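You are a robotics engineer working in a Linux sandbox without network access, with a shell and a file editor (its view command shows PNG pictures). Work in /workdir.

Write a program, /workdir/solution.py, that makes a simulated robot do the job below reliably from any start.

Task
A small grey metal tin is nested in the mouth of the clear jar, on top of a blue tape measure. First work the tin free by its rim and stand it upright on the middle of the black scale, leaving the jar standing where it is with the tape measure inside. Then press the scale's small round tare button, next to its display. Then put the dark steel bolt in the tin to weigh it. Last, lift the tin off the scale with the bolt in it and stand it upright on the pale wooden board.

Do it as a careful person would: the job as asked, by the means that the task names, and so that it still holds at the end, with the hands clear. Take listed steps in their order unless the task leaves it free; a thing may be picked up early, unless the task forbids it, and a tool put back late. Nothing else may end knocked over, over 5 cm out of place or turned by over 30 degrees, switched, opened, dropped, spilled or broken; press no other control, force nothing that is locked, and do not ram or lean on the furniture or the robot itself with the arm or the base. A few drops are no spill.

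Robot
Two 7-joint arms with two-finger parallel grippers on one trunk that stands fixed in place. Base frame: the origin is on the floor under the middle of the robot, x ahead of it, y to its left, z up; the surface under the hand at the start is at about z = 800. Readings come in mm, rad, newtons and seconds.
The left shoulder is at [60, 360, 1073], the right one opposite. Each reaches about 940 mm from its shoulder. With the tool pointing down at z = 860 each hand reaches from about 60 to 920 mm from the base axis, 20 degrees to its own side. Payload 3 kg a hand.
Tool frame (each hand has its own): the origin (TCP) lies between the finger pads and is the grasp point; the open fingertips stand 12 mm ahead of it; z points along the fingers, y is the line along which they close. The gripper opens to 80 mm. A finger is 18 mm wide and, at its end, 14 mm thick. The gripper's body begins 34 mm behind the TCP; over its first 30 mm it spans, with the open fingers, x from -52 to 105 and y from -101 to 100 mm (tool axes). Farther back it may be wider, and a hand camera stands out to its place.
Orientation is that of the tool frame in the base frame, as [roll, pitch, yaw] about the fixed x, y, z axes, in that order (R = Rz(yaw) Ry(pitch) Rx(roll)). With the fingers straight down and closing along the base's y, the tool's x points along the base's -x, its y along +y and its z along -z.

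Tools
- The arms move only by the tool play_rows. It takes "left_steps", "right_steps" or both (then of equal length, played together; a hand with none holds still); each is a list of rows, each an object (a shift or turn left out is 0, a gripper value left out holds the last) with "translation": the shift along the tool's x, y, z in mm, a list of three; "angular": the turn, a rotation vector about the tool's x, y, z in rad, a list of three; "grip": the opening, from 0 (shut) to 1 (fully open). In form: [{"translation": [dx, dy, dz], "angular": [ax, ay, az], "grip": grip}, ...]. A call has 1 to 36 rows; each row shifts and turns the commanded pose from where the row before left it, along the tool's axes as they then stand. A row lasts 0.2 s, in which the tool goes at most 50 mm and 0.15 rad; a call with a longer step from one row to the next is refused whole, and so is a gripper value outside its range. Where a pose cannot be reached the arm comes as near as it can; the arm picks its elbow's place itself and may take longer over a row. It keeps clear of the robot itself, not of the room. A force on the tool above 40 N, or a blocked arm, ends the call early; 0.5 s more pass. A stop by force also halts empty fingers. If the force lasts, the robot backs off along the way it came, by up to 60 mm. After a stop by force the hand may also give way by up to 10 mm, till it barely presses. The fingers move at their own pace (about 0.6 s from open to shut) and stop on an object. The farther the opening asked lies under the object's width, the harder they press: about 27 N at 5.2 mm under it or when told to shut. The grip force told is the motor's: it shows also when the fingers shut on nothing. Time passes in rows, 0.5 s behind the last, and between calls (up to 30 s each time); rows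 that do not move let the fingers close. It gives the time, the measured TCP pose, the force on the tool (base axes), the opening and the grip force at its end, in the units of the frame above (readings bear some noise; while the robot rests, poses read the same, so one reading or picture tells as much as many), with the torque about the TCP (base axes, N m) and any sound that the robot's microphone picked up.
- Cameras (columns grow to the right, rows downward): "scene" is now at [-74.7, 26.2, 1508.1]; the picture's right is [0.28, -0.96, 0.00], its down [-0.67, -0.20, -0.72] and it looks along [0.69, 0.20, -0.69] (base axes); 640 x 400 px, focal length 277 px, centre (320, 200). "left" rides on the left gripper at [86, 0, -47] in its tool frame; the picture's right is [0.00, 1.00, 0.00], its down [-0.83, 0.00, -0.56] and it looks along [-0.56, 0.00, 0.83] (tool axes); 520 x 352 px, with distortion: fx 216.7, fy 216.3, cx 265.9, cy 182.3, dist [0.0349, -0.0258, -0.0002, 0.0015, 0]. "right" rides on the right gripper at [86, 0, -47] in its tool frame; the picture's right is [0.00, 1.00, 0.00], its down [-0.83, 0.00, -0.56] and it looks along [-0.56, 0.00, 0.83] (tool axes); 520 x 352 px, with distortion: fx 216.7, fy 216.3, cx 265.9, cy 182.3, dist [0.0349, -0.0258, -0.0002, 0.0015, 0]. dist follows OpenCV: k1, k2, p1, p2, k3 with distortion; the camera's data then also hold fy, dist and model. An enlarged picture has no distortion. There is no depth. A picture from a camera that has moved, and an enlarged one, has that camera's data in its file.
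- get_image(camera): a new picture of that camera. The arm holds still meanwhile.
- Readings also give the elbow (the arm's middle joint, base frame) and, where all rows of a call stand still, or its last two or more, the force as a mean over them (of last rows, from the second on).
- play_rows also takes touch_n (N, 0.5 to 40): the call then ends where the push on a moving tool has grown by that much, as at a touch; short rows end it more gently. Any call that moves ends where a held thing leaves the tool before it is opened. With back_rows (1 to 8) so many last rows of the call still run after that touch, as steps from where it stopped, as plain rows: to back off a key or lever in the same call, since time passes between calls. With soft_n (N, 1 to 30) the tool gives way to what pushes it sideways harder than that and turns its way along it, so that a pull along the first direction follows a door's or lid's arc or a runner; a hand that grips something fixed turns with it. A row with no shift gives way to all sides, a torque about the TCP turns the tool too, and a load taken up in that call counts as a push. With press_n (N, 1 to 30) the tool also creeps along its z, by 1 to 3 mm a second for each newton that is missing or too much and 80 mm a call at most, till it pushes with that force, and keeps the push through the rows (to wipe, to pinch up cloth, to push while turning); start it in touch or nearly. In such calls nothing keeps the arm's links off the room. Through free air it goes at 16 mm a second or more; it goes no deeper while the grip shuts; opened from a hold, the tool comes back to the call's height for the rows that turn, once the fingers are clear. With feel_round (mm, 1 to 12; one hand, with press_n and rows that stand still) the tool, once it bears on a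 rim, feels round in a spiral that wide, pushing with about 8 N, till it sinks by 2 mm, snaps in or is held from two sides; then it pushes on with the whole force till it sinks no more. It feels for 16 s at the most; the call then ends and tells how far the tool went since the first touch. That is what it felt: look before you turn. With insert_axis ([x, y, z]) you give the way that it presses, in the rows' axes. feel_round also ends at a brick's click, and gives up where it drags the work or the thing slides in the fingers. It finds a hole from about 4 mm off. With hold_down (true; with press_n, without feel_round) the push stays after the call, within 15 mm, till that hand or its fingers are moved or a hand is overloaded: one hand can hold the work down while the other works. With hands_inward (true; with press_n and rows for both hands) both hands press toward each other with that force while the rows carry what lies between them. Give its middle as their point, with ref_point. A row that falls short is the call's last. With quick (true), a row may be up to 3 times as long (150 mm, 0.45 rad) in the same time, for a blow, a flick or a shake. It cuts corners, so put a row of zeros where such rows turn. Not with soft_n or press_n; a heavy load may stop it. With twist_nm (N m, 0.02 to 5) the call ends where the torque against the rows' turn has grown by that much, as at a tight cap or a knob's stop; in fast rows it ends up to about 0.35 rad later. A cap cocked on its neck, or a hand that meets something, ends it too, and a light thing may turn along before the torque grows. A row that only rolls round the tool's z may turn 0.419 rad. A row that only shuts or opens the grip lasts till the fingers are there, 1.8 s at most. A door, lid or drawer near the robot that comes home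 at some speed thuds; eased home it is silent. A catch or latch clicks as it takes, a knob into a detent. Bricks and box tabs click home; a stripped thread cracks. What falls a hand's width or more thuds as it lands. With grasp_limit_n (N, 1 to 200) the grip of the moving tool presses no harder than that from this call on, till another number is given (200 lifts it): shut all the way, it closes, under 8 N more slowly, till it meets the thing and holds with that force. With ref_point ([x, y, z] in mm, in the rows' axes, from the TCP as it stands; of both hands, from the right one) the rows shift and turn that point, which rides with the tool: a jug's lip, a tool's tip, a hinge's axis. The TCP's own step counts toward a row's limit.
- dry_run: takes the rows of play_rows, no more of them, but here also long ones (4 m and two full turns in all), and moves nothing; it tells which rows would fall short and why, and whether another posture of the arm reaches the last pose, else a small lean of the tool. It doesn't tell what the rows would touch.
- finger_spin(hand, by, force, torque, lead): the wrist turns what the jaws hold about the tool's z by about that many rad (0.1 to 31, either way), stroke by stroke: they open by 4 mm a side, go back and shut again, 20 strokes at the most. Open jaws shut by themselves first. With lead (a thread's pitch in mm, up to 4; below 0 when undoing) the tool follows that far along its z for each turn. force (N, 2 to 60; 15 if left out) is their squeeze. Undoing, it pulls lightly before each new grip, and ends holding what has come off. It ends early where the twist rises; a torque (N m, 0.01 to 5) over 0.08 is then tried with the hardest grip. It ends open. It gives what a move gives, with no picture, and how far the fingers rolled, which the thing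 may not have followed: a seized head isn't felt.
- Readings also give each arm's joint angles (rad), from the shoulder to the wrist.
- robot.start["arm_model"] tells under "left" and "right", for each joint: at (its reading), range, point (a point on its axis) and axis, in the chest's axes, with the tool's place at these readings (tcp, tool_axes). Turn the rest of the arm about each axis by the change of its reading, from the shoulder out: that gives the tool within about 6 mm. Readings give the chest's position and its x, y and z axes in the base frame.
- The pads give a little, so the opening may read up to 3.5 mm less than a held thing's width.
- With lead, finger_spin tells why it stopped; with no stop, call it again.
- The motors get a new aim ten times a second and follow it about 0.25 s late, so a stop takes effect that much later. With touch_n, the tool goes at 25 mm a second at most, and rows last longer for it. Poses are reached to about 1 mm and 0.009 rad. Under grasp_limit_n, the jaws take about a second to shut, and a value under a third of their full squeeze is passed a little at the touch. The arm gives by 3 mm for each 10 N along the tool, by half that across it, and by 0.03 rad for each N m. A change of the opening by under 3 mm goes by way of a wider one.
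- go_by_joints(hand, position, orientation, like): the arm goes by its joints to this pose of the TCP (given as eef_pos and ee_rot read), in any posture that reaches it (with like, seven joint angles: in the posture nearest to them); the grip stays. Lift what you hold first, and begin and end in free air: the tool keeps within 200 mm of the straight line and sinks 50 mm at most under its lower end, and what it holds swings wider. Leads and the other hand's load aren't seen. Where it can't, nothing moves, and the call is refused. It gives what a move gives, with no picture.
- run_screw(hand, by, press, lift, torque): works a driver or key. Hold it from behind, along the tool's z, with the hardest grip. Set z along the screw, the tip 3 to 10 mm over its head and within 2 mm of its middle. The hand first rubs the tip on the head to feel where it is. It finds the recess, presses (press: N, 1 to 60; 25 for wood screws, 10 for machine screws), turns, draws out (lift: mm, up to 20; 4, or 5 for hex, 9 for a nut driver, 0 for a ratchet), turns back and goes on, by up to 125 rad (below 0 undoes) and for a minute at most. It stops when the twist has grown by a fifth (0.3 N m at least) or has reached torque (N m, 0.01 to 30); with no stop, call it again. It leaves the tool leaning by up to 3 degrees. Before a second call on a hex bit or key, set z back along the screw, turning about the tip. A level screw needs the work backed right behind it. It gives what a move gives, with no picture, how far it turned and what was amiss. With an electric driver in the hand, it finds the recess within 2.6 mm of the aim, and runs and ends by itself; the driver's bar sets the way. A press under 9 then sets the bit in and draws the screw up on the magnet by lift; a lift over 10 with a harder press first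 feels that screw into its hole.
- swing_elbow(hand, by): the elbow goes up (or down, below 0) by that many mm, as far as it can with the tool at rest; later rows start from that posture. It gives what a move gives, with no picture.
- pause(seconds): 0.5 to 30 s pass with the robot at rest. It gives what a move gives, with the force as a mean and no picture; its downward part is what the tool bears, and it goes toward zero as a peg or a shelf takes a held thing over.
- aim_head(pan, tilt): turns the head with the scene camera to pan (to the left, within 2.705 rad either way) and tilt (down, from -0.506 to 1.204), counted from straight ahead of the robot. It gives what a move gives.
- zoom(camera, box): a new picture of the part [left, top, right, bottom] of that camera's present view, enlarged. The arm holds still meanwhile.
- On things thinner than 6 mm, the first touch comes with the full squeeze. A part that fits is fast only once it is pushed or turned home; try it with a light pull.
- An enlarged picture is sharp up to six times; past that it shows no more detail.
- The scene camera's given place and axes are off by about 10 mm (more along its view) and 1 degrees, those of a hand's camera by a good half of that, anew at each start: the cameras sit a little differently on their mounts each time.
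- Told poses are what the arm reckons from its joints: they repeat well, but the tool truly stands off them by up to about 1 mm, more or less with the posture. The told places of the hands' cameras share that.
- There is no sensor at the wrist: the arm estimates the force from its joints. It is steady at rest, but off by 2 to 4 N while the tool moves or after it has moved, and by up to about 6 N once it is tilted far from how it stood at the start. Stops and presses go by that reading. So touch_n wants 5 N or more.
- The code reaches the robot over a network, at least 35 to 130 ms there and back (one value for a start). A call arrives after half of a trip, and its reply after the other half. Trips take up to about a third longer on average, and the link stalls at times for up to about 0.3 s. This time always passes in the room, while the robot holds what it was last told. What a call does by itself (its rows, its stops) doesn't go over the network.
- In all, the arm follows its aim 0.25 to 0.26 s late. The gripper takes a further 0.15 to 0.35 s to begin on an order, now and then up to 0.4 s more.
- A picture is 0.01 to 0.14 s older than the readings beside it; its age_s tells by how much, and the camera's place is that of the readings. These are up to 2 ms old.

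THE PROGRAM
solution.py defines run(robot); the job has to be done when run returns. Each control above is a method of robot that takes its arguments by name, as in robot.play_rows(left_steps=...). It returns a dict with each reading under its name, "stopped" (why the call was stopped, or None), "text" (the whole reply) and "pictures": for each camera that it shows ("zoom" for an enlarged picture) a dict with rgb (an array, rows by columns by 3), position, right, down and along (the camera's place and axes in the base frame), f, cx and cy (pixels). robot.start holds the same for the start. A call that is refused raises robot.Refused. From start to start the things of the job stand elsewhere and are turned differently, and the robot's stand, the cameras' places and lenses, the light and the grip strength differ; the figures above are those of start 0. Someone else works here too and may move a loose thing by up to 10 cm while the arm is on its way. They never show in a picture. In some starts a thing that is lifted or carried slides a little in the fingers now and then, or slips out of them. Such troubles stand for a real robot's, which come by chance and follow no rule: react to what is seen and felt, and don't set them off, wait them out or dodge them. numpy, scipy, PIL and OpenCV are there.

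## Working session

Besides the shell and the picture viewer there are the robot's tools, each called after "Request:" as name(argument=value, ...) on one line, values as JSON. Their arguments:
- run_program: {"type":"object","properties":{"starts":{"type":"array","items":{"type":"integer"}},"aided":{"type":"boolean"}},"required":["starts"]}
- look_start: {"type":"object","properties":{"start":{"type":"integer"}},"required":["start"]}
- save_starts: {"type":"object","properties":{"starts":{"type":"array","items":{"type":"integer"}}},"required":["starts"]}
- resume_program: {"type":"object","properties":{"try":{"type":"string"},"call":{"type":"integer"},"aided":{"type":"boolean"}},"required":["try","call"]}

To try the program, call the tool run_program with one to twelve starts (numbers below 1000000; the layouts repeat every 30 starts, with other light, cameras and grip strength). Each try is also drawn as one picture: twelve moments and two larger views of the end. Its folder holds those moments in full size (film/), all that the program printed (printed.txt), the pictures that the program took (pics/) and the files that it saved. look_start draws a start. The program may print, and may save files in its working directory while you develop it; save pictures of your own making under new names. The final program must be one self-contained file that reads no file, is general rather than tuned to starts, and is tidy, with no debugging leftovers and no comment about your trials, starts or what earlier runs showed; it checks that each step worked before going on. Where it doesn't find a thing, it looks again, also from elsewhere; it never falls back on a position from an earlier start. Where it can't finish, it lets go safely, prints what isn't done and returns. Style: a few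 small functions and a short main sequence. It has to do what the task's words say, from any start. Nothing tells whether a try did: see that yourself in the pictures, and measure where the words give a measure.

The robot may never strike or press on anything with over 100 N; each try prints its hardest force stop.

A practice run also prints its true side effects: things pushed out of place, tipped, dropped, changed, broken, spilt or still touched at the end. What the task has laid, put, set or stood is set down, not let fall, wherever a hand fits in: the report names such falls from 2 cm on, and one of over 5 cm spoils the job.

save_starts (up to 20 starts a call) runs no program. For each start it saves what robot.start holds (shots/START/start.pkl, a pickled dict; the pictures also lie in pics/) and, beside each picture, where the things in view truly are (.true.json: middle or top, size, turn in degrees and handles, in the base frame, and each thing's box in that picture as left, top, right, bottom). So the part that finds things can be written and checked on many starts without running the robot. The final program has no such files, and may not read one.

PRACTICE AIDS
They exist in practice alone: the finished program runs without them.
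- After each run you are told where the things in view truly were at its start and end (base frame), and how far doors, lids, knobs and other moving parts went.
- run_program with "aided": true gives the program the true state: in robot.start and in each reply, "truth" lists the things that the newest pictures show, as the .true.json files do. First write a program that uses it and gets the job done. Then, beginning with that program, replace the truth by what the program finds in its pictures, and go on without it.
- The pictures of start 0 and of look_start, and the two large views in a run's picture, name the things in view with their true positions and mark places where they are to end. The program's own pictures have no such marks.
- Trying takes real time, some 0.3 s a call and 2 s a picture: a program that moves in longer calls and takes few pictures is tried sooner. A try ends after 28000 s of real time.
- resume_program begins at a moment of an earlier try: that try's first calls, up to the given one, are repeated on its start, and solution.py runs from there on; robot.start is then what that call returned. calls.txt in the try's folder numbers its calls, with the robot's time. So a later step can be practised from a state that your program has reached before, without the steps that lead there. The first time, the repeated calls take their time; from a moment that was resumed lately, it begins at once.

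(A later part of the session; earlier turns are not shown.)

```bash
cd /workdir; cat > /tmp/summ.py <<'E'
import json,glob,pickle
for s in range(30):
    th={}
    for c in ['scene','left','right']:
        for t in json.load(open(f'shots/{s}/pics/000_{c}.true.json'))['things']:
            th[t['name']]=t
    d=pickle.load(open(f'shots/{s}/start.pkl','rb'))
    print('==',s,d['left_eef_pos'],d['right_eef_pos'],d['head pan, tilt'],d['chest position'],d['left_ee_rot'])
    for n,t in th.items():
        print('   ',n,{k:v for k,v in t.items() if k not in('name','box','moves','axis','now','shut_open','handles')})
E
python3 /tmp/summ.py
```

```text
== 0 [579.5, 245.0, 1158.2] [607.4, -237.0, 1248.1] [0.286, 0.766] [0.1, 0.1, 1072.9] [3.141, 0.0, 3.141]
    small tin {'centre': [809.0, -126.0, 906.0], 'size': [74.0, 74.0, 70.0], 'yaw': -90.0, 'tilt': 7, 'foot_top_z': [865.0, 946.0]}
    kitchen scale pan {'top': [668.0, 160.0, 818.0], 'size': [146.0, 140.0], 'yaw': -90.0}
    kitchen scale tare button {'centre': [564.0, 105.0, 819.0]}
    bolt {'centre': [856.0, 78.0, 806.0], 'size': [16.0, 50.0, 14.0], 'yaw': 173.0, 'tilt': 4, 'foot_top_z': [797.0, 814.0]}
    cage base board {'centre': [608.0, -81.0, 807.0], 'size': [240.0, 140.0, 15.0], 'yaw': 85.0, 'tilt': 0, 'foot_top_z': [800.0, 815.0]}
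    kitchen scale {'centre': [650.0, 160.0, 809.0], 'size': [170.0, 220.0, 18.0], 'yaw': -90.0, 'tilt': 0, 'foot_top_z': [800.0, 818.0]}
    bottle cap {'centre': [889.0, -331.0, 995.0], 'size': [33.0, 33.0, 13.0], 'yaw': -70.0, 'tilt': 0, 'foot_top_z': [988.0, 1001.0]}
== 1 [550.6, 298.4, 1186.3] [621.0, -272.8, 1158.5] [0.194, 0.829] [-0.0, -0.1, 1073.0] [-3.142, 0.0, 3.141]
    small tin {'centre': [809.0, -76.0, 906.0], 'size': [74.0, 74.0, 70.0], 'yaw': -90.0, 'tilt': 7, 'foot_top_z': [865.0, 946.0]}
    kitchen scale pan {'top': [668.0, 210.0, 818.0], 'size': [146.0, 140.0], 'yaw': -90.0}
    kitchen scale tare button {'centre': [564.0, 155.0, 819.0]}
    bolt {'centre': [799.0, 116.0, 806.0], 'size': [16.0, 50.0, 14.0], 'yaw': -12.0, 'tilt': 4, 'foot_top_z': [797.0, 814.0]}
    cage base board {'centre': [588.0, -114.0, 807.0], 'size': [240.0, 140.0, 15.0], 'yaw': 91.0, 'tilt': 0, 'foot_top_z': [800.0, 815.0]}
    bottle cap {'centre': [889.0, -281.0, 995.0], 'size': [33.0, 33.0, 13.0], 'yaw': -70.0, 'tilt': 0, 'foot_top_z': [988.0, 1001.0]}
    water bottle {'centre': [889.0, -281.0, 899.0], 'size': [62.0, 62.0, 198.0], 'yaw': -70.0, 'tilt': 0, 'foot_top_z': [800.0, 998.0]}
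    kitchen scale {'centre': [650.0, 210.0, 809.0], 'size': [170.0, 220.0, 18.0], 'yaw': -90.0, 'tilt': 0, 'foot_top_z': [800.0, 818.0]}
    brush jar {'centre': [810.0, -80.0, 860.0], 'size': [100.0, 98.0, 120.0], 'yaw': -90.0, 'tilt': 0, 'foot_top_z': [800.0, 920.0]}
    tape measure {'centre': [810.0, -80.0, 837.0], 'size': [72.0, 32.0, 67.0], 'yaw': -90.0, 'tilt': 1, 'foot_top_z': [804.0, 871.0]}
    wire frame {'centre': [913.0, -277.0, 801.0], 'size': [136.0, 259.0, 3.0], 'yaw': -91.0, 'tilt': 0, 'foot_top_z': [799.0, 802.0]}
== 2 [565.9, 269.6, 1216.5] [596.5, -192.0, 1245.2] [-0.049, 0.646] [-0.1, 0.0, 1073.2] [-3.14, 0.0, -3.141]
    small tin {'centre': [759.0, -76.0, 906.0], 'size': [74.0, 74.0, 70.0], 'yaw': -90.0, 'tilt': 7, 'foot_top_z': [865.0, 946.0]}
    kitchen scale pan {'top': [618.0, 210.0, 818.0], 'size': [146.0, 140.0], 'yaw': -90.0}
    kitchen scale tare button {'centre': [514.0, 155.0, 819.0]}
    bolt {'centre': [823.0, 165.0, 806.0], 'size': [16.0, 50.0, 14.0], 'yaw': 87.0, 'tilt': 4, 'foot_top_z': [797.0, 814.0]}
    cage base board {'centre': [581.0, -190.0, 807.0], 'size': [240.0, 140.0, 15.0], 'yaw': -75.0, 'tilt': 0, 'foot_top_z': [800.0, 815.0]}
    bottle cap {'centre': [839.0, -281.0, 995.0], 'size': [33.0, 33.0, 13.0], 'yaw': -70.0, 'tilt': 0, 'foot_top_z': [988.0, 1001.0]}
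    kitchen scale {'centre': [600.0, 210.0, 809.0], 'size': [170.0, 220.0, 18.0], 'yaw': -90.0, 'tilt': 0, 'foot_top_z': [800.0, 818.0]}
    brush jar {'centre': [760.0, -80.0, 860.0], 'size': [100.0, 98.0, 120.0], 'yaw': -90.0, 'tilt': 0, 'foot_top_z': [800.0, 920.0]}
    water bottle {'centre': [839.0, -281.0, 899.0], 'size': [62.0, 62.0, 198.0], 'yaw': -70.0, 'tilt': 0, 'foot_top_z': [800.0, 998.0]}
== 3 [650.3, 246.2, 1204.2] [541.7, -208.0, 1159.7] [-0.035, 0.78] [-0.0, 0.0, 1073.0] [3.141, 0.0, -3.141]
    small tin {'centre': [809.0, -126.0, 906.0], 'size': [74.0, 74.0, 70.0], 'yaw': -90.0, 'tilt': 7, 'foot_top_z': [865.0, 946.0]}
    kitchen scale pan {'top': [668.0, 160.0, 818.0], 'size': [146.0, 140.0], 'yaw': -90.0}
    kitchen scale tare button {'centre': [564.0, 105.0, 819.0]}
    bolt {'centre': [844.0, 73.0, 806.0], 'size': [16.0, 50.0, 14.0], 'yaw': -152.0, 'tilt': 4, 'foot_top_z': [797.0, 814.0]}
    cage base board {'centre': [662.0, -90.0, 807.0], 'size': [240.0, 140.0, 15.0], 'yaw': 97.0, 'tilt': 0, 'foot_top_z': [800.0, 815.0]}
    kitchen scale {'centre': [650.0, 160.0, 809.0], 'size': [170.0, 220.0, 18.0], 'yaw': -90.0, 'tilt': 0, 'foot_top_z': [800.0, 818.0]}
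    bottle cap {'centre': [889.0, -331.0, 995.0], 'size': [33.0, 33.0, 13.0], 'yaw': -70.0, 'tilt': 0, 'foot_top_z': [988.0, 1001.0]}
    brush jar {'centre': [810.0, -130.0, 860.0], 'size': [100.0, 98.0, 120.0], 'yaw': -90.0, 'tilt': 0, 'foot_top_z': [800.0, 920.0]}
    tape measure {'centre': [810.0, -130.0, 837.0], 'size': [72.0, 32.0, 67.0], 'yaw': -90.0, 'tilt': 1, 'foot_top_z': [804.0, 871.0]}
== 4 [521.1, 197.7, 1201.6] [621.2, -232.0, 1230.9] [0.248, 0.646] [-0.0, 0.1, 1072.9] [-3.141, 0.0, 3.141]
    small tin {'centre': [809.0, -126.0, 906.0], 'size': [74.0, 74.0, 70.0], 'yaw': -90.0, 'tilt': 7, 'foot_top_z': [865.0, 946.0]}
    kitchen scale pan {'top': [668.0, 160.0, 818.0], 'size': [146.0, 140.0], 'yaw': -90.0}
    kitchen scale tare button {'centre': [564.0, 105.0, 819.0]}
    bolt {'centre': [808.0, 192.0, 806.0], 'size': [16.0, 50.0, 14.0], 'yaw': -25.0, 'tilt': 4, 'foot_top_z': [797.0, 814.0]}
    cage base board {'centre': [585.0, -132.0, 807.0], 'size': [240.0, 140.0, 15.0], 'yaw': -93.0, 'tilt': 0, 'foot_top_z': [800.0, 815.0]}
    bottle cap {'centre': [889.0, -331.0, 995.0], 'size': [33.0, 33.0, 13.0], 'yaw': -70.0, 'tilt': 0, 'foot_top_z': [988.0, 1001.0]}
    kitchen scale {'centre': [650.0, 160.0, 809.0], 'size': [170.0, 220.0, 18.0], 'yaw': -90.0, 'tilt': 0, 'foot_top_z': [800.0, 818.0]}
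    brush jar {'centre': [810.0, -130.0, 860.0], 'size': [100.0, 98.0, 120.0], 'yaw': -90.0, 'tilt': 0, 'foot_top_z': [800.0, 920.0]}
== 5 [511.7, 212.4, 1158.9] [504.9, -203.5, 1255.9] [0.028, 0.771] [0.0, 0.1, 1072.9] [3.141, 0.0, -3.141]
    small tin {'centre': [809.0, -126.0, 906.0], 'size': [74.0, 74.0, 70.0], 'yaw': -90.0, 'tilt': 7, 'foot_top_z': [865.0, 946.0]}
    kitchen scale pan {'top': [668.0, 160.0, 818.0], 'size': [146.0, 140.0], 'yaw': -90.0}
    kitchen scale tare button {'centre': [564.0, 105.0, 819.0]}
    bolt {'centre': [890.0, 100.0, 806.0], 'size': [16.0, 50.0, 14.0], 'yaw': -92.0, 'tilt': 4, 'foot_top_z': [797.0, 814.0]}
    cage base board {'centre': [624.0, -284.0, 807.0], 'size': [240.0, 140.0, 15.0], 'yaw': 179.0, 'tilt': 0, 'foot_top_z': [800.0, 815.0]}
    kitchen scale {'centre': [650.0, 160.0, 809.0], 'size': [170.0, 220.0, 18.0], 'yaw': -90.0, 'tilt': 0, 'foot_top_z': [800.0, 818.0]}
== 6 [610.9, 240.8, 1257.7] [640.6, -199.9, 1193.9] [0.044, 0.609] [0.0, 0.2, 1073.2] [3.142, 0.0, 3.142]
    small tin {'centre': [809.0, -76.0, 906.0], 'size': [74.0, 74.0, 70.0], 'yaw': -90.0, 'tilt': 7, 'foot_top_z': [865.0, 946.0]}
    kitchen scale pan {'top': [668.0, 210.0, 818.0], 'size': [146.0, 140.0], 'yaw': -90.0}
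    kitchen scale tare button {'centre': [564.0, 155.0, 819.0]}
    bolt {'centre': [849.0, 73.0, 806.0], 'size': [16.0, 50.0, 14.0], 'yaw': 34.0, 'tilt': 4, 'foot_top_z': [797.0, 814.0]}
    cage base board {'centre': [623.0, -177.0, 807.0], 'size': [240.0, 140.0, 15.0], 'yaw': 59.0, 'tilt': 0, 'foot_top_z': [800.0, 815.0]}
    bottle cap {'centre': [889.0, -281.0, 995.0], 'size': [33.0, 33.0, 13.0], 'yaw': -70.0, 'tilt': 0, 'foot_top_z': [988.0, 1001.0]}
    brush jar {'centre': [810.0, -80.0, 860.0], 'size': [100.0, 98.0, 120.0], 'yaw': -90.0, 'tilt': 0, 'foot_top_z': [800.0, 920.0]}
    water bottle {'centre': [889.0, -281.0, 899.0], 'size': [62.0, 62.0, 198.0], 'yaw': -70.0, 'tilt': 0, 'foot_top_z': [800.0, 998.0]}
    tape measure {'centre': [810.0, -80.0, 837.0], 'size': [72.0, 32.0, 67.0], 'yaw': -90.0, 'tilt': 1, 'foot_top_z': [804.0, 871.0]}
    kitchen scale {'centre': [650.0, 210.0, 809.0], 'size': [170.0, 220.0, 18.0], 'yaw': -90.0, 'tilt': 0, 'foot_top_z': [800.0, 818.0]}
== 7 [533.0, 201.5, 1252.0] [507.4, -172.9, 1233.4] [0.031, 0.833] [0.2, 0.2, 1073.0] [-3.141, 0.0, -3.141]
    small tin {'centre': [859.0, -126.0, 906.0], 'size': [74.0, 74.0, 70.0], 'yaw': -90.0, 'tilt': 7, 'foot_top_z': [865.0, 946.0]}
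    kitchen scale pan {'top': [718.0, 160.0, 818.0], 'size': [146.0, 140.0], 'yaw': -90.0}
    kitchen scale tare button {'centre': [614.0, 105.0, 819.0]}
    bolt {'centre': [903.0, 173.0, 806.0], 'size': [16.0, 50.0, 14.0], 'yaw': 134.0, 'tilt': 4, 'foot_top_z': [797.0, 814.0]}
    cage base board {'centre': [664.0, -264.0, 807.0], 'size': [240.0, 140.0, 15.0], 'yaw': -105.0, 'tilt': 0, 'foot_top_z': [800.0, 815.0]}
== 8 [551.4, 193.2, 1235.9] [604.8, -250.6, 1236.0] [0.204, 0.667] [-0.0, 0.0, 1072.9] [-3.14, 0.002, 3.14]
    small tin {'centre': [809.0, -76.0, 906.0], 'size': [74.0, 74.0, 70.0], 'yaw': -90.0, 'tilt': 7, 'foot_top_z': [865.0, 946.0]}
    kitchen scale pan {'top': [668.0, 210.0, 818.0], 'size': [146.0, 140.0], 'yaw': -90.0}
    kitchen scale tare button {'centre': [564.0, 155.0, 819.0]}
    bolt {'centre': [841.0, 186.0, 806.0], 'size': [16.0, 50.0, 14.0], 'yaw': -122.0, 'tilt': 4, 'foot_top_z': [797.0, 814.0]}
    cage base board {'centre': [623.0, -252.0, 807.0], 'size': [240.0, 140.0, 15.0], 'yaw': -66.0, 'tilt': 0, 'foot_top_z': [800.0, 815.0]}
    bottle cap {'centre': [889.0, -281.0, 995.0], 'size': [33.0, 33.0, 13.0], 'yaw': -70.0, 'tilt': 0, 'foot_top_z': [988.0, 1001.0]}
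    kitchen scale {'centre': [650.0, 210.0, 809.0], 'size': [170.0, 220.0, 18.0], 'yaw': -90.0, 'tilt': 0, 'foot_top_z': [800.0, 818.0]}
== 9 [499.3, 192.9, 1184.0] [548.1, -272.8, 1163.8] [-0.37, 0.806] [0.1, -0.1, 1072.9] [-3.142, 0.0, 3.141]
    small tin {'centre': [810.0, -126.0, 906.0], 'size': [74.0, 74.0, 70.0], 'yaw': -90.0, 'tilt': 7, 'foot_top_z': [865.0, 946.0]}
    kitchen scale pan {'top': [668.0, 160.0, 818.0], 'size': [146.0, 140.0], 'yaw': -90.0}
    kitchen scale tare button {'centre': [564.0, 105.0, 819.0]}
    bolt {'centre': [899.0, 106.0, 806.0], 'size': [16.0, 50.0, 14.0], 'yaw': 0.0, 'tilt': 4, 'foot_top_z': [797.0, 814.0]}
    cage base board {'centre': [667.0, -219.0, 807.0], 'size': [240.0, 140.0, 15.0], 'yaw': -89.0, 'tilt': 0, 'foot_top_z': [800.0, 815.0]}
    bottle cap {'centre': [889.0, -331.0, 995.0], 'size': [33.0, 33.0, 13.0], 'yaw': -70.0, 'tilt': 0, 'foot_top_z': [988.0, 1001.0]}
    kitchen scale {'centre': [650.0, 160.0, 809.0], 'size': [170.0, 220.0, 18.0], 'yaw': -90.0, 'tilt': 0, 'foot_top_z': [800.0, 818.0]}
    brush jar {'centre': [810.0, -130.0, 860.0], 'size': [100.0, 98.0, 120.0], 'yaw': -90.0, 'tilt': 0, 'foot_top_z': [800.0, 920.0]}
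    tape measure {'centre': [810.0, -130.0, 837.0], 'size': [72.0, 32.0, 67.0], 'yaw': -90.0, 'tilt': 1, 'foot_top_z': [804.0, 871.0]}
    water bottle {'centre': [889.0, -331.0, 899.0], 'size': [62.0, 62.0, 198.0], 'yaw': -70.0, 'tilt': 0, 'foot_top_z': [800.0, 998.0]}
== 10 [547.4, 197.6, 1181.3] [535.6, -214.2, 1245.4] [0.14, 0.749] [0.0, -0.0, 1072.8] [-3.141, 0.0, 3.141]
    small tin {'centre': [809.0, -126.0, 906.0], 'size': [74.0, 74.0, 70.0], 'yaw': -90.0, 'tilt': 7, 'foot_top_z': [865.0, 946.0]}
    kitchen scale pan {'top': [668.0, 160.0, 818.0], 'size': [146.0, 140.0], 'yaw': -90.0}
    kitchen scale tare button {'centre': [564.0, 105.0, 819.0]}
    bolt {'centre': [851.0, 80.0, 806.0], 'size': [16.0, 50.0, 14.0], 'yaw': 5.0, 'tilt': 4, 'foot_top_z': [797.0, 814.0]}
    cage base board {'centre': [625.0, -253.0, 807.0], 'size': [240.0, 140.0, 15.0], 'yaw': 122.0, 'tilt': 0, 'foot_top_z': [800.0, 815.0]}
    kitchen scale {'centre': [650.0, 160.0, 809.0], 'size': [170.0, 220.0, 18.0], 'yaw': -90.0, 'tilt': 0, 'foot_top_z': [800.0, 818.0]}
    bottle cap {'centre': [889.0, -331.0, 995.0], 'size': [33.0, 33.0, 13.0], 'yaw': -70.0, 'tilt': 0, 'foot_top_z': [988.0, 1001.0]}
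== 11 [584.6, 157.1, 1168.2] [612.5, -281.1, 1184.1] [0.099, 0.855] [-0.1, 0.1, 1073.1] [3.141, 0.0, 3.14]
    small tin {'centre': [759.0, -176.0, 906.0], 'size': [74.0, 74.0, 70.0], 'yaw': -90.0, 'tilt': 7, 'foot_top_z': [865.0, 946.0]}
    kitchen scale pan {'top': [618.0, 110.0, 818.0], 'size': [146.0, 140.0], 'yaw': -90.0}
    kitchen scale tare button {'centre': [514.0, 55.0, 819.0]}
    bolt {'centre': [772.0, 1.0, 806.0], 'size': [16.0, 50.0, 14.0], 'yaw': 152.0, 'tilt': 4, 'foot_top_z': [797.0, 814.0]}
    cage base board {'centre': [612.0, -168.0, 807.0], 'size': [240.0, 140.0, 15.0], 'yaw': 83.0, 'tilt': 0, 'foot_top_z': [800.0, 815.0]}
    bottle cap {'centre': [839.0, -381.0, 995.0], 'size': [33.0, 33.0, 13.0], 'yaw': -70.0, 'tilt': 0, 'foot_top_z': [988.0, 1001.0]}
    kitchen scale {'centre': [600.0, 110.0, 809.0], 'size': [170.0, 220.0, 18.0], 'yaw': -90.0, 'tilt': 0, 'foot_top_z': [800.0, 818.0]}
    brush jar {'centre': [760.0, -180.0, 860.0], 'size': [100.0, 98.0, 120.0], 'yaw': -90.0, 'tilt': 0, 'foot_top_z': [800.0, 920.0]}
    water bottle {'centre': [839.0, -381.0, 899.0], 'size': [62.0, 62.0, 198.0], 'yaw': -70.0, 'tilt': 0, 'foot_top_z': [800.0, 998.0]}
    tape measure {'centre': [760.0, -180.0, 837.0], 'size': [72.0, 32.0, 67.0], 'yaw': -90.0, 'tilt': 1, 'foot_top_z': [804.0, 871.0]}
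    wire frame {'centre': [863.0, -377.0, 801.0], 'size': [136.0, 259.0, 3.0], 'yaw': -91.0, 'tilt': 0, 'foot_top_z': [799.0, 802.0]}
== 12 [641.9, 248.9, 1253.8] [508.5, -150.2, 1173.9] [0.068, 0.559] [0.1, 0.1, 1073.0] [3.142, 0.0, 3.14]
    small tin {'centre': [759.0, -76.0, 906.0], 'size': [74.0, 74.0, 70.0], 'yaw': -90.0, 'tilt': 7, 'foot_top_z': [865.0, 946.0]}
    kitchen scale pan {'top': [618.0, 210.0, 818.0], 'size': [146.0, 140.0], 'yaw': -90.0}
    kitchen scale tare button {'centre': [514.0, 155.0, 819.0]}
    bolt {'centre': [750.0, 113.0, 806.0], 'size': [16.0, 50.0, 14.0], 'yaw': 92.0, 'tilt': 4, 'foot_top_z': [797.0, 814.0]}
    cage base board {'centre': [567.0, -187.0, 807.0], 'size': [240.0, 140.0, 15.0], 'yaw': -123.0, 'tilt': 0, 'foot_top_z': [800.0, 815.0]}
    bottle cap {'centre': [839.0, -281.0, 995.0], 'size': [33.0, 33.0, 13.0], 'yaw': -70.0, 'tilt': 0, 'foot_top_z': [988.0, 1001.0]}
    brush jar {'centre': [760.0, -80.0, 860.0], 'size': [100.0, 98.0, 120.0], 'yaw': -90.0, 'tilt': 0, 'foot_top_z': [800.0, 920.0]}
    tape measure {'centre': [760.0, -80.0, 837.0], 'size': [72.0, 32.0, 67.0], 'yaw': -90.0, 'tilt': 1, 'foot_top_z': [804.0, 871.0]}
    kitchen scale {'centre': [600.0, 210.0, 809.0], 'size': [170.0, 220.0, 18.0], 'yaw': -90.0, 'tilt': 0, 'foot_top_z': [800.0, 818.0]}
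== 13 [570.3, 251.5, 1220.7] [592.5, -227.6, 1165.1] [-0.045, 0.663] [-0.0, 0.0, 1073.0] [-3.142, -0.002, 3.14]
    small tin {'centre': [809.0, -126.0, 906.0], 'size': [74.0, 74.0, 70.0], 'yaw': -90.0, 'tilt': 7, 'foot_top_z': [865.0, 946.0]}
    kitchen scale pan {'top': [668.0, 160.0, 818.0], 'size': [146.0, 140.0], 'yaw': -90.0}
    kitchen scale tare button {'centre': [564.0, 105.0, 819.0]}
    bolt {'centre': [899.0, 153.0, 806.0], 'size': [16.0, 50.0, 14.0], 'yaw': -156.0, 'tilt': 4, 'foot_top_z': [797.0, 814.0]}
< truncated lines 128-151 >
...2, 0.0, 3.142]
    small tin {'centre': [759.0, -126.0, 906.0], 'size': [74.0, 74.0, 70.0], 'yaw': -90.0, 'tilt': 7, 'foot_top_z': [865.0, 946.0]}
    kitchen scale pan {'top': [618.0, 160.0, 818.0], 'size': [146.0, 140.0], 'yaw': -90.0}
    kitchen scale tare button {'centre': [514.0, 105.0, 819.0]}
    bolt {'centre': [772.0, 107.0, 806.0], 'size': [16.0, 50.0, 14.0], 'yaw': -4.0, 'tilt': 4, 'foot_top_z': [797.0, 814.0]}
    cage base board {'centre': [591.0, -221.0, 807.0], 'size': [240.0, 140.0, 15.0], 'yaw': -86.0, 'tilt': 0, 'foot_top_z': [800.0, 815.0]}
    kitchen scale {'centre': [600.0, 160.0, 809.0], 'size': [170.0, 220.0, 18.0], 'yaw': -90.0, 'tilt': 0, 'foot_top_z': [800.0, 818.0]}
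    bottle cap {'centre': [839.0, -331.0, 995.0], 'size': [33.0, 33.0, 13.0], 'yaw': -70.0, 'tilt': 0, 'foot_top_z': [988.0, 1001.0]}
== 17 [558.9, 176.4, 1168.6] [502.8, -217.2, 1154.4] [-0.003, 0.773] [0.1, -0.1, 1073.1] [3.141, 0.0, 3.141]
    small tin {'centre': [809.0, -126.0, 906.0], 'size': [74.0, 74.0, 70.0], 'yaw': -90.0, 'tilt': 7, 'foot_top_z': [865.0, 946.0]}
    kitchen scale pan {'top': [668.0, 160.0, 818.0], 'size': [146.0, 140.0], 'yaw': -90.0}
    kitchen scale tare button {'centre': [564.0, 105.0, 819.0]}
    bolt {'centre': [862.0, 200.0, 806.0], 'size': [16.0, 50.0, 14.0], 'yaw': 31.0, 'tilt': 4, 'foot_top_z': [797.0, 814.0]}
    cage base board {'centre': [620.0, -185.0, 807.0], 'size': [240.0, 140.0, 15.0], 'yaw': -117.0, 'tilt': 0, 'foot_top_z': [800.0, 815.0]}
    kitchen scale {'centre': [650.0, 160.0, 809.0], 'size': [170.0, 220.0, 18.0], 'yaw': -90.0, 'tilt': 0, 'foot_top_z': [800.0, 818.0]}
    bottle cap {'centre': [889.0, -331.0, 995.0], 'size': [33.0, 33.0, 13.0], 'yaw': -70.0, 'tilt': 0, 'foot_top_z': [988.0, 1001.0]}
    brush jar {'centre': [810.0, -130.0, 860.0], 'size': [100.0, 98.0, 120.0], 'yaw': -90.0, 'tilt': 0, 'foot_top_z': [800.0, 920.0]}
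== 18 [602.4, 320.7, 1214.1] [619.1, -172.4, 1167.7] [-0.265, 0.716] [0.0, -0.1, 1073.0] [-3.141, 0.002, -3.141]
    small tin {'centre': [809.0, -76.0, 906.0], 'size': [74.0, 74.0, 70.0], 'yaw': -90.0, 'tilt': 7, 'foot_top_z': [865.0, 946.0]}
    kitchen scale pan {'top': [668.0, 210.0, 818.0], 'size': [146.0, 140.0], 'yaw': -90.0}
    kitchen scale tare button {'centre': [564.0, 155.0, 819.0]}
    bolt {'centre': [911.0, 229.0, 806.0], 'size': [16.0, 50.0, 14.0], 'yaw': -11.0, 'tilt': 4, 'foot_top_z': [797.0, 814.0]}
    cage base board {'centre': [619.0, -192.0, 807.0], 'size': [240.0, 140.0, 15.0], 'yaw': -128.0, 'tilt': 0, 'foot_top_z': [800.0, 815.0]}
    bottle cap {'centre': [889.0, -281.0, 995.0], 'size': [33.0, 33.0, 13.0], 'yaw': -70.0, 'tilt': 0, 'foot_top_z': [988.0, 1001.0]}
    brush jar {'centre': [810.0, -80.0, 860.0], 'size': [100.0, 98.0, 120.0], 'yaw': -90.0, 'tilt': 0, 'foot_top_z': [800.0, 920.0]}
    tape measure {'centre': [810.0, -80.0, 837.0], 'size': [72.0, 32.0, 67.0], 'yaw': -90.0, 'tilt': 1, 'foot_top_z': [804.0, 871.0]}
    water bottle {'centre': [889.0, -281.0, 899.0], 'size': [62.0, 62.0, 198.0], 'yaw': -70.0, 'tilt': 0, 'foot_top_z': [800.0, 998.0]}
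    kitchen scale {'centre': [650.0, 210.0, 809.0], 'size': [170.0, 220.0, 18.0], 'yaw': -90.0, 'tilt': 0, 'foot_top_z': [800.0, 818.0]}
== 19 [507.0, 238.2, 1238.1] [549.8, -302.4, 1257.1] [0.087, 0.553] [-0.1, 0.0, 1072.8] [3.142, 0.0, 3.141]
    small tin {'centre': [859.0, -126.0, 906.0], 'size': [74.0, 74.0, 70.0], 'yaw': -90.0, 'tilt': 7, 'foot_top_z': [865.0, 946.0]}
    kitchen scale pan {'top': [718.0, 160.0, 818.0], 'size': [146.0, 140.0], 'yaw': -90.0}
    kitchen scale tare button {'centre': [614.0, 105.0, 819.0]}
    bolt {'centre': [856.0, 76.0, 806.0], 'size': [16.0, 50.0, 14.0], 'yaw': -85.0, 'tilt': 4, 'foot_top_z': [797.0, 814.0]}
    cage base board {'centre': [711.0, -290.0, 807.0], 'size': [240.0, 140.0, 15.0], 'yaw': 83.0, 'tilt': 0, 'foot_top_z': [800.0, 815.0]}
== 20 [490.7, 197.4, 1249.5] [524.8, -275.3, 1229.3] [-0.215, 0.902] [-0.1, -0.2, 1072.9] [-3.142, 0.0, -3.141]
    small tin {'centre': [759.0, -176.0, 906.0], 'size': [74.0, 74.0, 70.0], 'yaw': -90.0, 'tilt': 7, 'foot_top_z': [865.0, 946.0]}
    kitchen scale pan {'top': [618.0, 110.0, 818.0], 'size': [146.0, 140.0], 'yaw': -90.0}
    kitchen scale tare button {'centre': [514.0, 55.0, 819.0]}
    bolt {'centre': [805.0, 88.0, 806.0], 'size': [16.0, 50.0, 14.0], 'yaw': -166.0, 'tilt': 4, 'foot_top_z': [797.0, 814.0]}
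    cage base board {'centre': [564.0, -194.0, 807.0], 'size': [240.0, 140.0, 15.0], 'yaw': 83.0, 'tilt': 0, 'foot_top_z': [800.0, 815.0]}
    bottle cap {'centre': [839.0, -381.0, 995.0], 'size': [33.0, 33.0, 13.0], 'yaw': -70.0, 'tilt': 0, 'foot_top_z': [988.0, 1001.0]}
== 21 [497.9, 232.1, 1168.8] [509.8, -168.5, 1216.7] [0.058, 0.579] [0.0, 0.0, 1072.9] [3.141, 0.0, -3.141]
    small tin {'centre': [809.0, -76.0, 906.0], 'size': [74.0, 74.0, 70.0], 'yaw': -90.0, 'tilt': 7, 'foot_top_z': [865.0, 946.0]}
    kitchen scale pan {'top': [668.0, 210.0, 818.0], 'size': [146.0, 140.0], 'yaw': -90.0}
    kitchen scale tare button {'centre': [564.0, 155.0, 819.0]}
    bolt {'centre': [809.0, 246.0, 806.0], 'size': [16.0, 50.0, 14.0], 'yaw': 35.0, 'tilt': 4, 'foot_top_z': [797.0, 814.0]}
    cage base board {'centre': [616.0, -110.0, 807.0], 'size': [240.0, 140.0, 15.0], 'yaw': -58.0, 'tilt': 0, 'foot_top_z': [800.0, 815.0]}
    kitchen scale {'centre': [650.0, 210.0, 809.0], 'size': [170.0, 220.0, 18.0], 'yaw': -90.0, 'tilt': 0, 'foot_top_z': [800.0, 818.0]}
== 22 [527.5, 218.8, 1204.7] [627.5, -219.7, 1171.1] [-0.22, 0.632] [0.0, -0.0, 1072.9] [-3.141, 0.0, -3.138]
    small tin {'centre': [759.0, -126.0, 906.0], 'size': [74.0, 74.0, 70.0], 'yaw': -90.0, 'tilt': 7, 'foot_top_z': [865.0, 946.0]}
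    kitchen scale pan {'top': [618.0, 160.0, 818.0], 'size': [146.0, 140.0], 'yaw': -90.0}
    kitchen scale tare button {'centre': [514.0, 105.0, 819.0]}
    bolt {'centre': [796.0, 143.0, 806.0], 'size': [16.0, 50.0, 14.0], 'yaw': 166.0, 'tilt': 4, 'foot_top_z': [797.0, 814.0]}
    cage base board {'centre': [579.0, -274.0, 807.0], 'size': [240.0, 140.0, 15.0], 'yaw': 1.0, 'tilt': 0, 'foot_top_z': [800.0, 815.0]}
    bottle cap {'centre': [839.0, -331.0, 995.0], 'size': [33.0, 33.0, 13.0], 'yaw': -70.0, 'tilt': 0, 'foot_top_z': [988.0, 1001.0]}
    brush jar {'centre': [760.0, -130.0, 860.0], 'size': [100.0, 98.0, 120.0], 'yaw': -90.0, 'tilt': 0, 'foot_top_z': [800.0, 920.0]}
    tape measure {'centre': [760.0, -130.0, 837.0], 'size': [72.0, 32.0, 67.0], 'yaw': -90.0, 'tilt': 1, 'foot_top_z': [804.0, 871.0]}
    water bottle {'centre': [839.0, -331.0, 899.0], 'size': [62.0, 62.0, 198.0], 'yaw': -70.0, 'tilt': 0, 'foot_top_z': [800.0, 998.0]}
    kitchen scale {'centre': [600.0, 160.0, 809.0], 'size': [170.0, 220.0, 18.0], 'yaw': -90.0, 'tilt': 0, 'foot_top_z': [800.0, 818.0]}
    wire frame {'centre': [863.0, -327.0, 801.0], 'size': [136.0, 259.0, 3.0], 'yaw': -91.0, 'tilt': 0, 'foot_top_z': [799.0, 802.0]}
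== 23 [500.8, 163.2, 1168.7] [557.1, -364.4, 1184.7] [0.15, 0.597] [-0.0, 0.1, 1073.1] [-3.142, 0.0, 3.142]
    small tin {'centre': [809.0, -176.0, 906.0], 'size': [74.0, 74.0, 70.0], 'yaw': -90.0, 'tilt': 7, 'foot_top_z': [865.0, 946.0]}
    kitchen scale pan {'top': [668.0, 110.0, 818.0], 'size': [146.0, 140.0], 'yaw': -90.0}
    kitchen scale tare button {'centre': [564.0, 55.0, 819.0]}
    bolt {'centre': [849.0, 9.0, 806.0], 'size': [16.0, 50.0, 14.0], 'yaw': 153.0, 'tilt': 4, 'foot_top_z': [797.0, 814.0]}
    cage base board {'centre': [604.0, -178.0, 807.0], 'size': [240.0, 140.0, 15.0], 'yaw': 100.0, 'tilt': 0, 'foot_top_z': [800.0, 815.0]}
    bottle cap {'centre': [889.0, -381.0, 995.0], 'size': [33.0, 33.0, 13.0], 'yaw': -70.0, 'tilt': 0, 'foot_top_z': [988.0, 1001.0]}
    kitchen scale {'centre': [650.0, 110.0, 809.0], 'size': [170.0, 220.0, 18.0], 'yaw': -90.0, 'tilt': 0, 'foot_top_z': [800.0, 818.0]}
    water bottle {'centre': [889.0, -381.0, 899.0], 'size': [62.0, 62.0, 198.0], 'yaw': -70.0, 'tilt': 0, 'foot_top_z': [800.0, 998.0]}
== 24 [572.5, 292.2, 1237.2] [577.6, -172.8, 1159.5] [-0.173, 0.614] [0.1, 0.1, 1073.1] [3.141, -0.002, 3.139]
    small tin {'centre': [759.0, -76.0, 906.0], 'size': [74.0, 74.0, 70.0], 'yaw': -90.0, 'tilt': 7, 'foot_top_z': [865.0, 946.0]}
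    kitchen scale pan {'top': [618.0, 210.0, 818.0], 'size': [146.0, 140.0], 'yaw': -90.0}
    kitchen scale tare button {'centre': [514.0, 155.0, 819.0]}
    bolt {'centre': [863.0, 178.0, 806.0], 'size': [16.0, 50.0, 14.0], 'yaw': 5.0, 'tilt': 4, 'foot_top_z': [797.0, 814.0]}
    cage base board {'centre': [548.0, -39.0, 807.0], 'size': [240.0, 140.0, 15.0], 'yaw': -87.0, 'tilt': 0, 'foot_top_z': [800.0, 815.0]}
    bottle cap {'centre': [839.0, -281.0, 995.0], 'size': [33.0, 33.0, 13.0], 'yaw': -70.0, 'tilt': 0, 'foot_top_z': [988.0, 1001.0]}
    brush jar {'centre': [760.0, -80.0, 860.0], 'size': [100.0, 98.0, 120.0], 'yaw': -90.0, 'tilt': 0, 'foot_top_z': [800.0, 920.0]}
    tape measure {'centre': [760.0, -80.0, 837.0], 'size': [72.0, 32.0, 67.0], 'yaw': -90.0, 'tilt': 1, 'foot_top_z': [804.0, 871.0]}
    water bottle {'centre': [839.0, -281.0, 899.0], 'size': [62.0, 62.0, 198.0], 'yaw': -70.0, 'tilt': 0, 'foot_top_z': [800.0, 998.0]}
    kitchen scale {'centre': [600.0, 210.0, 809.0], 'size': [170.0, 220.0, 18.0], 'yaw': -90.0, 'tilt': 0, 'foot_top_z': [800.0, 818.0]}
    wire frame {'centre': [868.0, -282.0, 805.0], 'size': [123.0, 261.0, 3.0], 'yaw': -91.0, 'tilt': 0, 'foot_top_z': [803.0, 806.0]}
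== 25 [582.0, 173.1, 1174.5] [561.1, -219.4, 1211.4] [0.024, 0.62] [0.0, -0.0, 1072.9] [-3.142, 0.0, -3.141]
    small tin {'centre': [759.0, -126.0, 906.0], 'size': [74.0, 74.0, 70.0], 'yaw': -90.0, 'tilt': 7, 'foot_top_z': [865.0, 946.0]}
    kitchen scale pan {'top': [618.0, 160.0, 818.0], 'size': [146.0, 140.0], 'yaw': -90.0}
    kitchen scale tare button {'centre': [514.0, 105.0, 819.0]}
    bolt {'centre': [751.0, -19.0, 806.0], 'size': [16.0, 50.0, 14.0], 'yaw': -136.0, 'tilt': 4, 'foot_top_z': [797.0, 814.0]}
    cage base board {'centre': [535.0, -116.0, 807.0], 'size': [240.0, 140.0, 15.0], 'yaw': -84.0, 'tilt': 0, 'foot_top_z': [800.0, 815.0]}
    kitchen scale {'centre': [600.0, 160.0, 809.0], 'size': [170.0, 220.0, 18.0], 'yaw': -90.0, 'tilt': 0, 'foot_top_z': [800.0, 818.0]}
    bottle cap {'centre': [839.0, -331.0, 995.0], 'size': [33.0, 33.0, 13.0], 'yaw': -70.0, 'tilt': 0, 'foot_top_z': [988.0, 1001.0]}
    brush jar {'centre': [760.0, -130.0, 860.0], 'size': [100.0, 98.0, 120.0], 'yaw': -90.0, 'tilt': 0, 'foot_top_z': [800.0, 920.0]}
    tape measure {'centre': [760.0, -130.0, 837.0], 'size': [72.0, 32.0, 67.0], 'yaw': -90.0, 'tilt': 1, 'foot_top_z': [804.0, 871.0]}
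    water bottle {'centre': [839.0, -331.0, 899.0], 'size': [62.0, 62.0, 198.0], 'yaw': -70.0, 'tilt': 0, 'foot_top_z': [800.0, 998.0]}
== 26 [500.3, 201.2, 1246.9] [502.1, -267.6, 1211.7] [0.168, 0.7] [-0.1, 0.1, 1073.0] [-3.142, 0.0, 3.141]
    small tin {'centre': [809.0, -126.0, 906.0], 'size': [74.0, 74.0, 70.0], 'yaw': -90.0, 'tilt': 7, 'foot_top_z': [865.0, 946.0]}
    kitchen scale pan {'top': [668.0, 160.0, 818.0], 'size': [146.0, 140.0], 'yaw': -90.0}
    kitchen scale tare button {'centre': [564.0, 105.0, 819.0]}
    bolt {'centre': [864.0, 122.0, 806.0], 'size': [16.0, 50.0, 14.0], 'yaw': 177.0, 'tilt': 4, 'foot_top_z': [797.0, 814.0]}
    cage base board {'centre': [600.0, -112.0, 807.0], 'size': [240.0, 140.0, 15.0], 'yaw': -94.0, 'tilt': 0, 'foot_top_z': [800.0, 815.0]}
    bottle cap {'centre': [889.0, -331.0, 995.0], 'size': [33.0, 33.0, 13.0], 'yaw': -70.0, 'tilt': 0, 'foot_top_z': [988.0, 1001.0]}
== 27 [593.4, 230.1, 1177.0] [495.5, -237.2, 1160.7] [-0.183, 0.585] [-0.2, 0.1, 1072.9] [3.141, 0.0, -3.141]
    small tin {'centre': [809.0, -126.0, 906.0], 'size': [74.0, 74.0, 70.0], 'yaw': -90.0, 'tilt': 7, 'foot_top_z': [865.0, 946.0]}
    kitchen scale pan {'top': [668.0, 160.0, 818.0], 'size': [146.0, 140.0], 'yaw': -90.0}
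    kitchen scale tare button {'centre': [564.0, 105.0, 819.0]}
    bolt {'centre': [818.0, 16.0, 806.0], 'size': [16.0, 50.0, 14.0], 'yaw': -13.0, 'tilt': 4, 'foot_top_z': [797.0, 814.0]}
    cage base board {'centre': [615.0, -317.0, 807.0], 'size': [240.0, 140.0, 15.0], 'yaw': 4.0, 'tilt': 0, 'foot_top_z': [800.0, 815.0]}
    kitchen scale {'centre': [650.0, 160.0, 809.0], 'size': [170.0, 220.0, 18.0], 'yaw': -90.0, 'tilt': 0, 'foot_top_z': [800.0, 818.0]}
    bottle cap {'centre': [889.0, -331.0, 995.0], 'size': [33.0, 33.0, 13.0], 'yaw': -70.0, 'tilt': 0, 'foot_top_z': [988.0, 1001.0]}
== 28 [570.4, 199.4, 1244.4] [573.4, -250.4, 1234.2] [0.276, 0.613] [0.2, 0.1, 1072.9] [3.142, 0.0, 3.141]
    small tin {'centre': [759.0, -126.0, 906.0], 'size': [74.0, 74.0, 70.0], 'yaw': -90.0, 'tilt': 7, 'foot_top_z': [865.0, 946.0]}
    kitchen scale pan {'top': [618.0, 160.0, 818.0], 'size': [146.0, 140.0], 'yaw': -90.0}
    kitchen scale tare button {'centre': [514.0, 105.0, 819.0]}
    bolt {'centre': [785.0, 156.0, 806.0], 'size': [16.0, 50.0, 14.0], 'yaw': 137.0, 'tilt': 4, 'foot_top_z': [797.0, 814.0]}
    cage base board {'centre': [550.0, -91.0, 807.0], 'size': [240.0, 140.0, 15.0], 'yaw': -79.0, 'tilt': 0, 'foot_top_z': [800.0, 815.0]}
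    bottle cap {'centre': [839.0, -331.0, 995.0], 'size': [33.0, 33.0, 13.0], 'yaw': -70.0, 'tilt': 0, 'foot_top_z': [988.0, 1001.0]}
    kitchen scale {'centre': [600.0, 160.0, 809.0], 'size': [170.0, 220.0, 18.0], 'yaw': -90.0, 'tilt': 0, 'foot_top_z': [800.0, 818.0]}
    brush jar {'centre': [760.0, -130.0, 860.0], 'size': [100.0, 98.0, 120.0], 'yaw': -90.0, 'tilt': 0, 'foot_top_z': [800.0, 920.0]}
    water bottle {'centre': [839.0, -331.0, 899.0], 'size': [62.0, 62.0, 198.0], 'yaw': -70.0, 'tilt': 0, 'foot_top_z': [800.0, 998.0]}
== 29 [510.5, 248.2, 1164.5] [548.0, -215.2, 1156.9] [-0.065, 0.648] [0.0, 0.1, 1072.9] [-3.141, 0.0, -3.141]
    small tin {'centre': [810.0, -126.0, 906.0], 'size': [74.0, 74.0, 70.0], 'yaw': -90.0, 'tilt': 7, 'foot_top_z': [865.0, 946.0]}
    kitchen scale pan {'top': [668.0, 160.0, 818.0], 'size': [146.0, 140.0], 'yaw': -90.0}
    kitchen scale tare button {'centre': [564.0, 105.0, 819.0]}
    bolt {'centre': [796.0, 90.0, 806.0], 'size': [16.0, 50.0, 14.0], 'yaw': -138.0, 'tilt': 4, 'foot_top_z': [797.0, 814.0]}
    cage base board {'centre': [626.0, -158.0, 807.0], 'size': [240.0, 140.0, 15.0], 'yaw': -82.0, 'tilt': 0, 'foot_top_z': [800.0, 815.0]}
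    kitchen scale {'centre': [650.0, 160.0, 809.0], 'size': [170.0, 220.0, 18.0], 'yaw': -90.0, 'tilt': 0, 'foot_top_z': [800.0, 818.0]}
    bottle cap {'centre': [889.0, -331.0, 995.0], 'size': [33.0, 33.0, 13.0], 'yaw': -70.0, 'tilt': 0, 'foot_top_z': [988.0, 1001.0]}
    brush jar {'centre': [810.0, -130.0, 860.0], 'size': [100.0, 98.0, 120.0], 'yaw': -90.0, 'tilt': 0, 'foot_top_z': [800.0, 920.0]}
    tape measure {'centre': [810.0, -130.0, 837.0], 'size': [72.0, 32.0, 67.0], 'yaw': -90.0, 'tilt': 1, 'foot_top_z': [804.0, 871.0]}
```

```bash
cd /workdir; mkdir -p viz; cat > /tmp/mont.py <<'E'
import cv2,numpy as np
ims=[cv2.imread(f'shots/{s}/pics/000_scene.png') for s in range(30)]
ims=[i[:300,100:620] for i in ims]
for k in range(0,30,12):
    sub=ims[k:k+12]
    while len(sub)<12: sub.append(np.zeros_like(ims[0]))
    cv2.imwrite(f'viz/scene{k}.png',np.vstack([np.hstack(sub[r*3:r*3+3]) for r in range(4)]))
for c in ['left','right']:
  ims=[cv2.imread(f'shots/{s}/pics/000_{c}.png')[::-1,::-1] for s in range(30)]
  for k in range(0,30,12):
    sub=ims[k:k+12]
    while len(sub)<12: sub.append(np.zeros_like(ims[0]))
    cv2.imwrite(f'viz/{c}{k}.png',np.vstack([np.hstack(sub[r*3:r*3+3]) for r in range(4)]))
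E
python3 /tmp/mont.py
```

```text
(no output)
```

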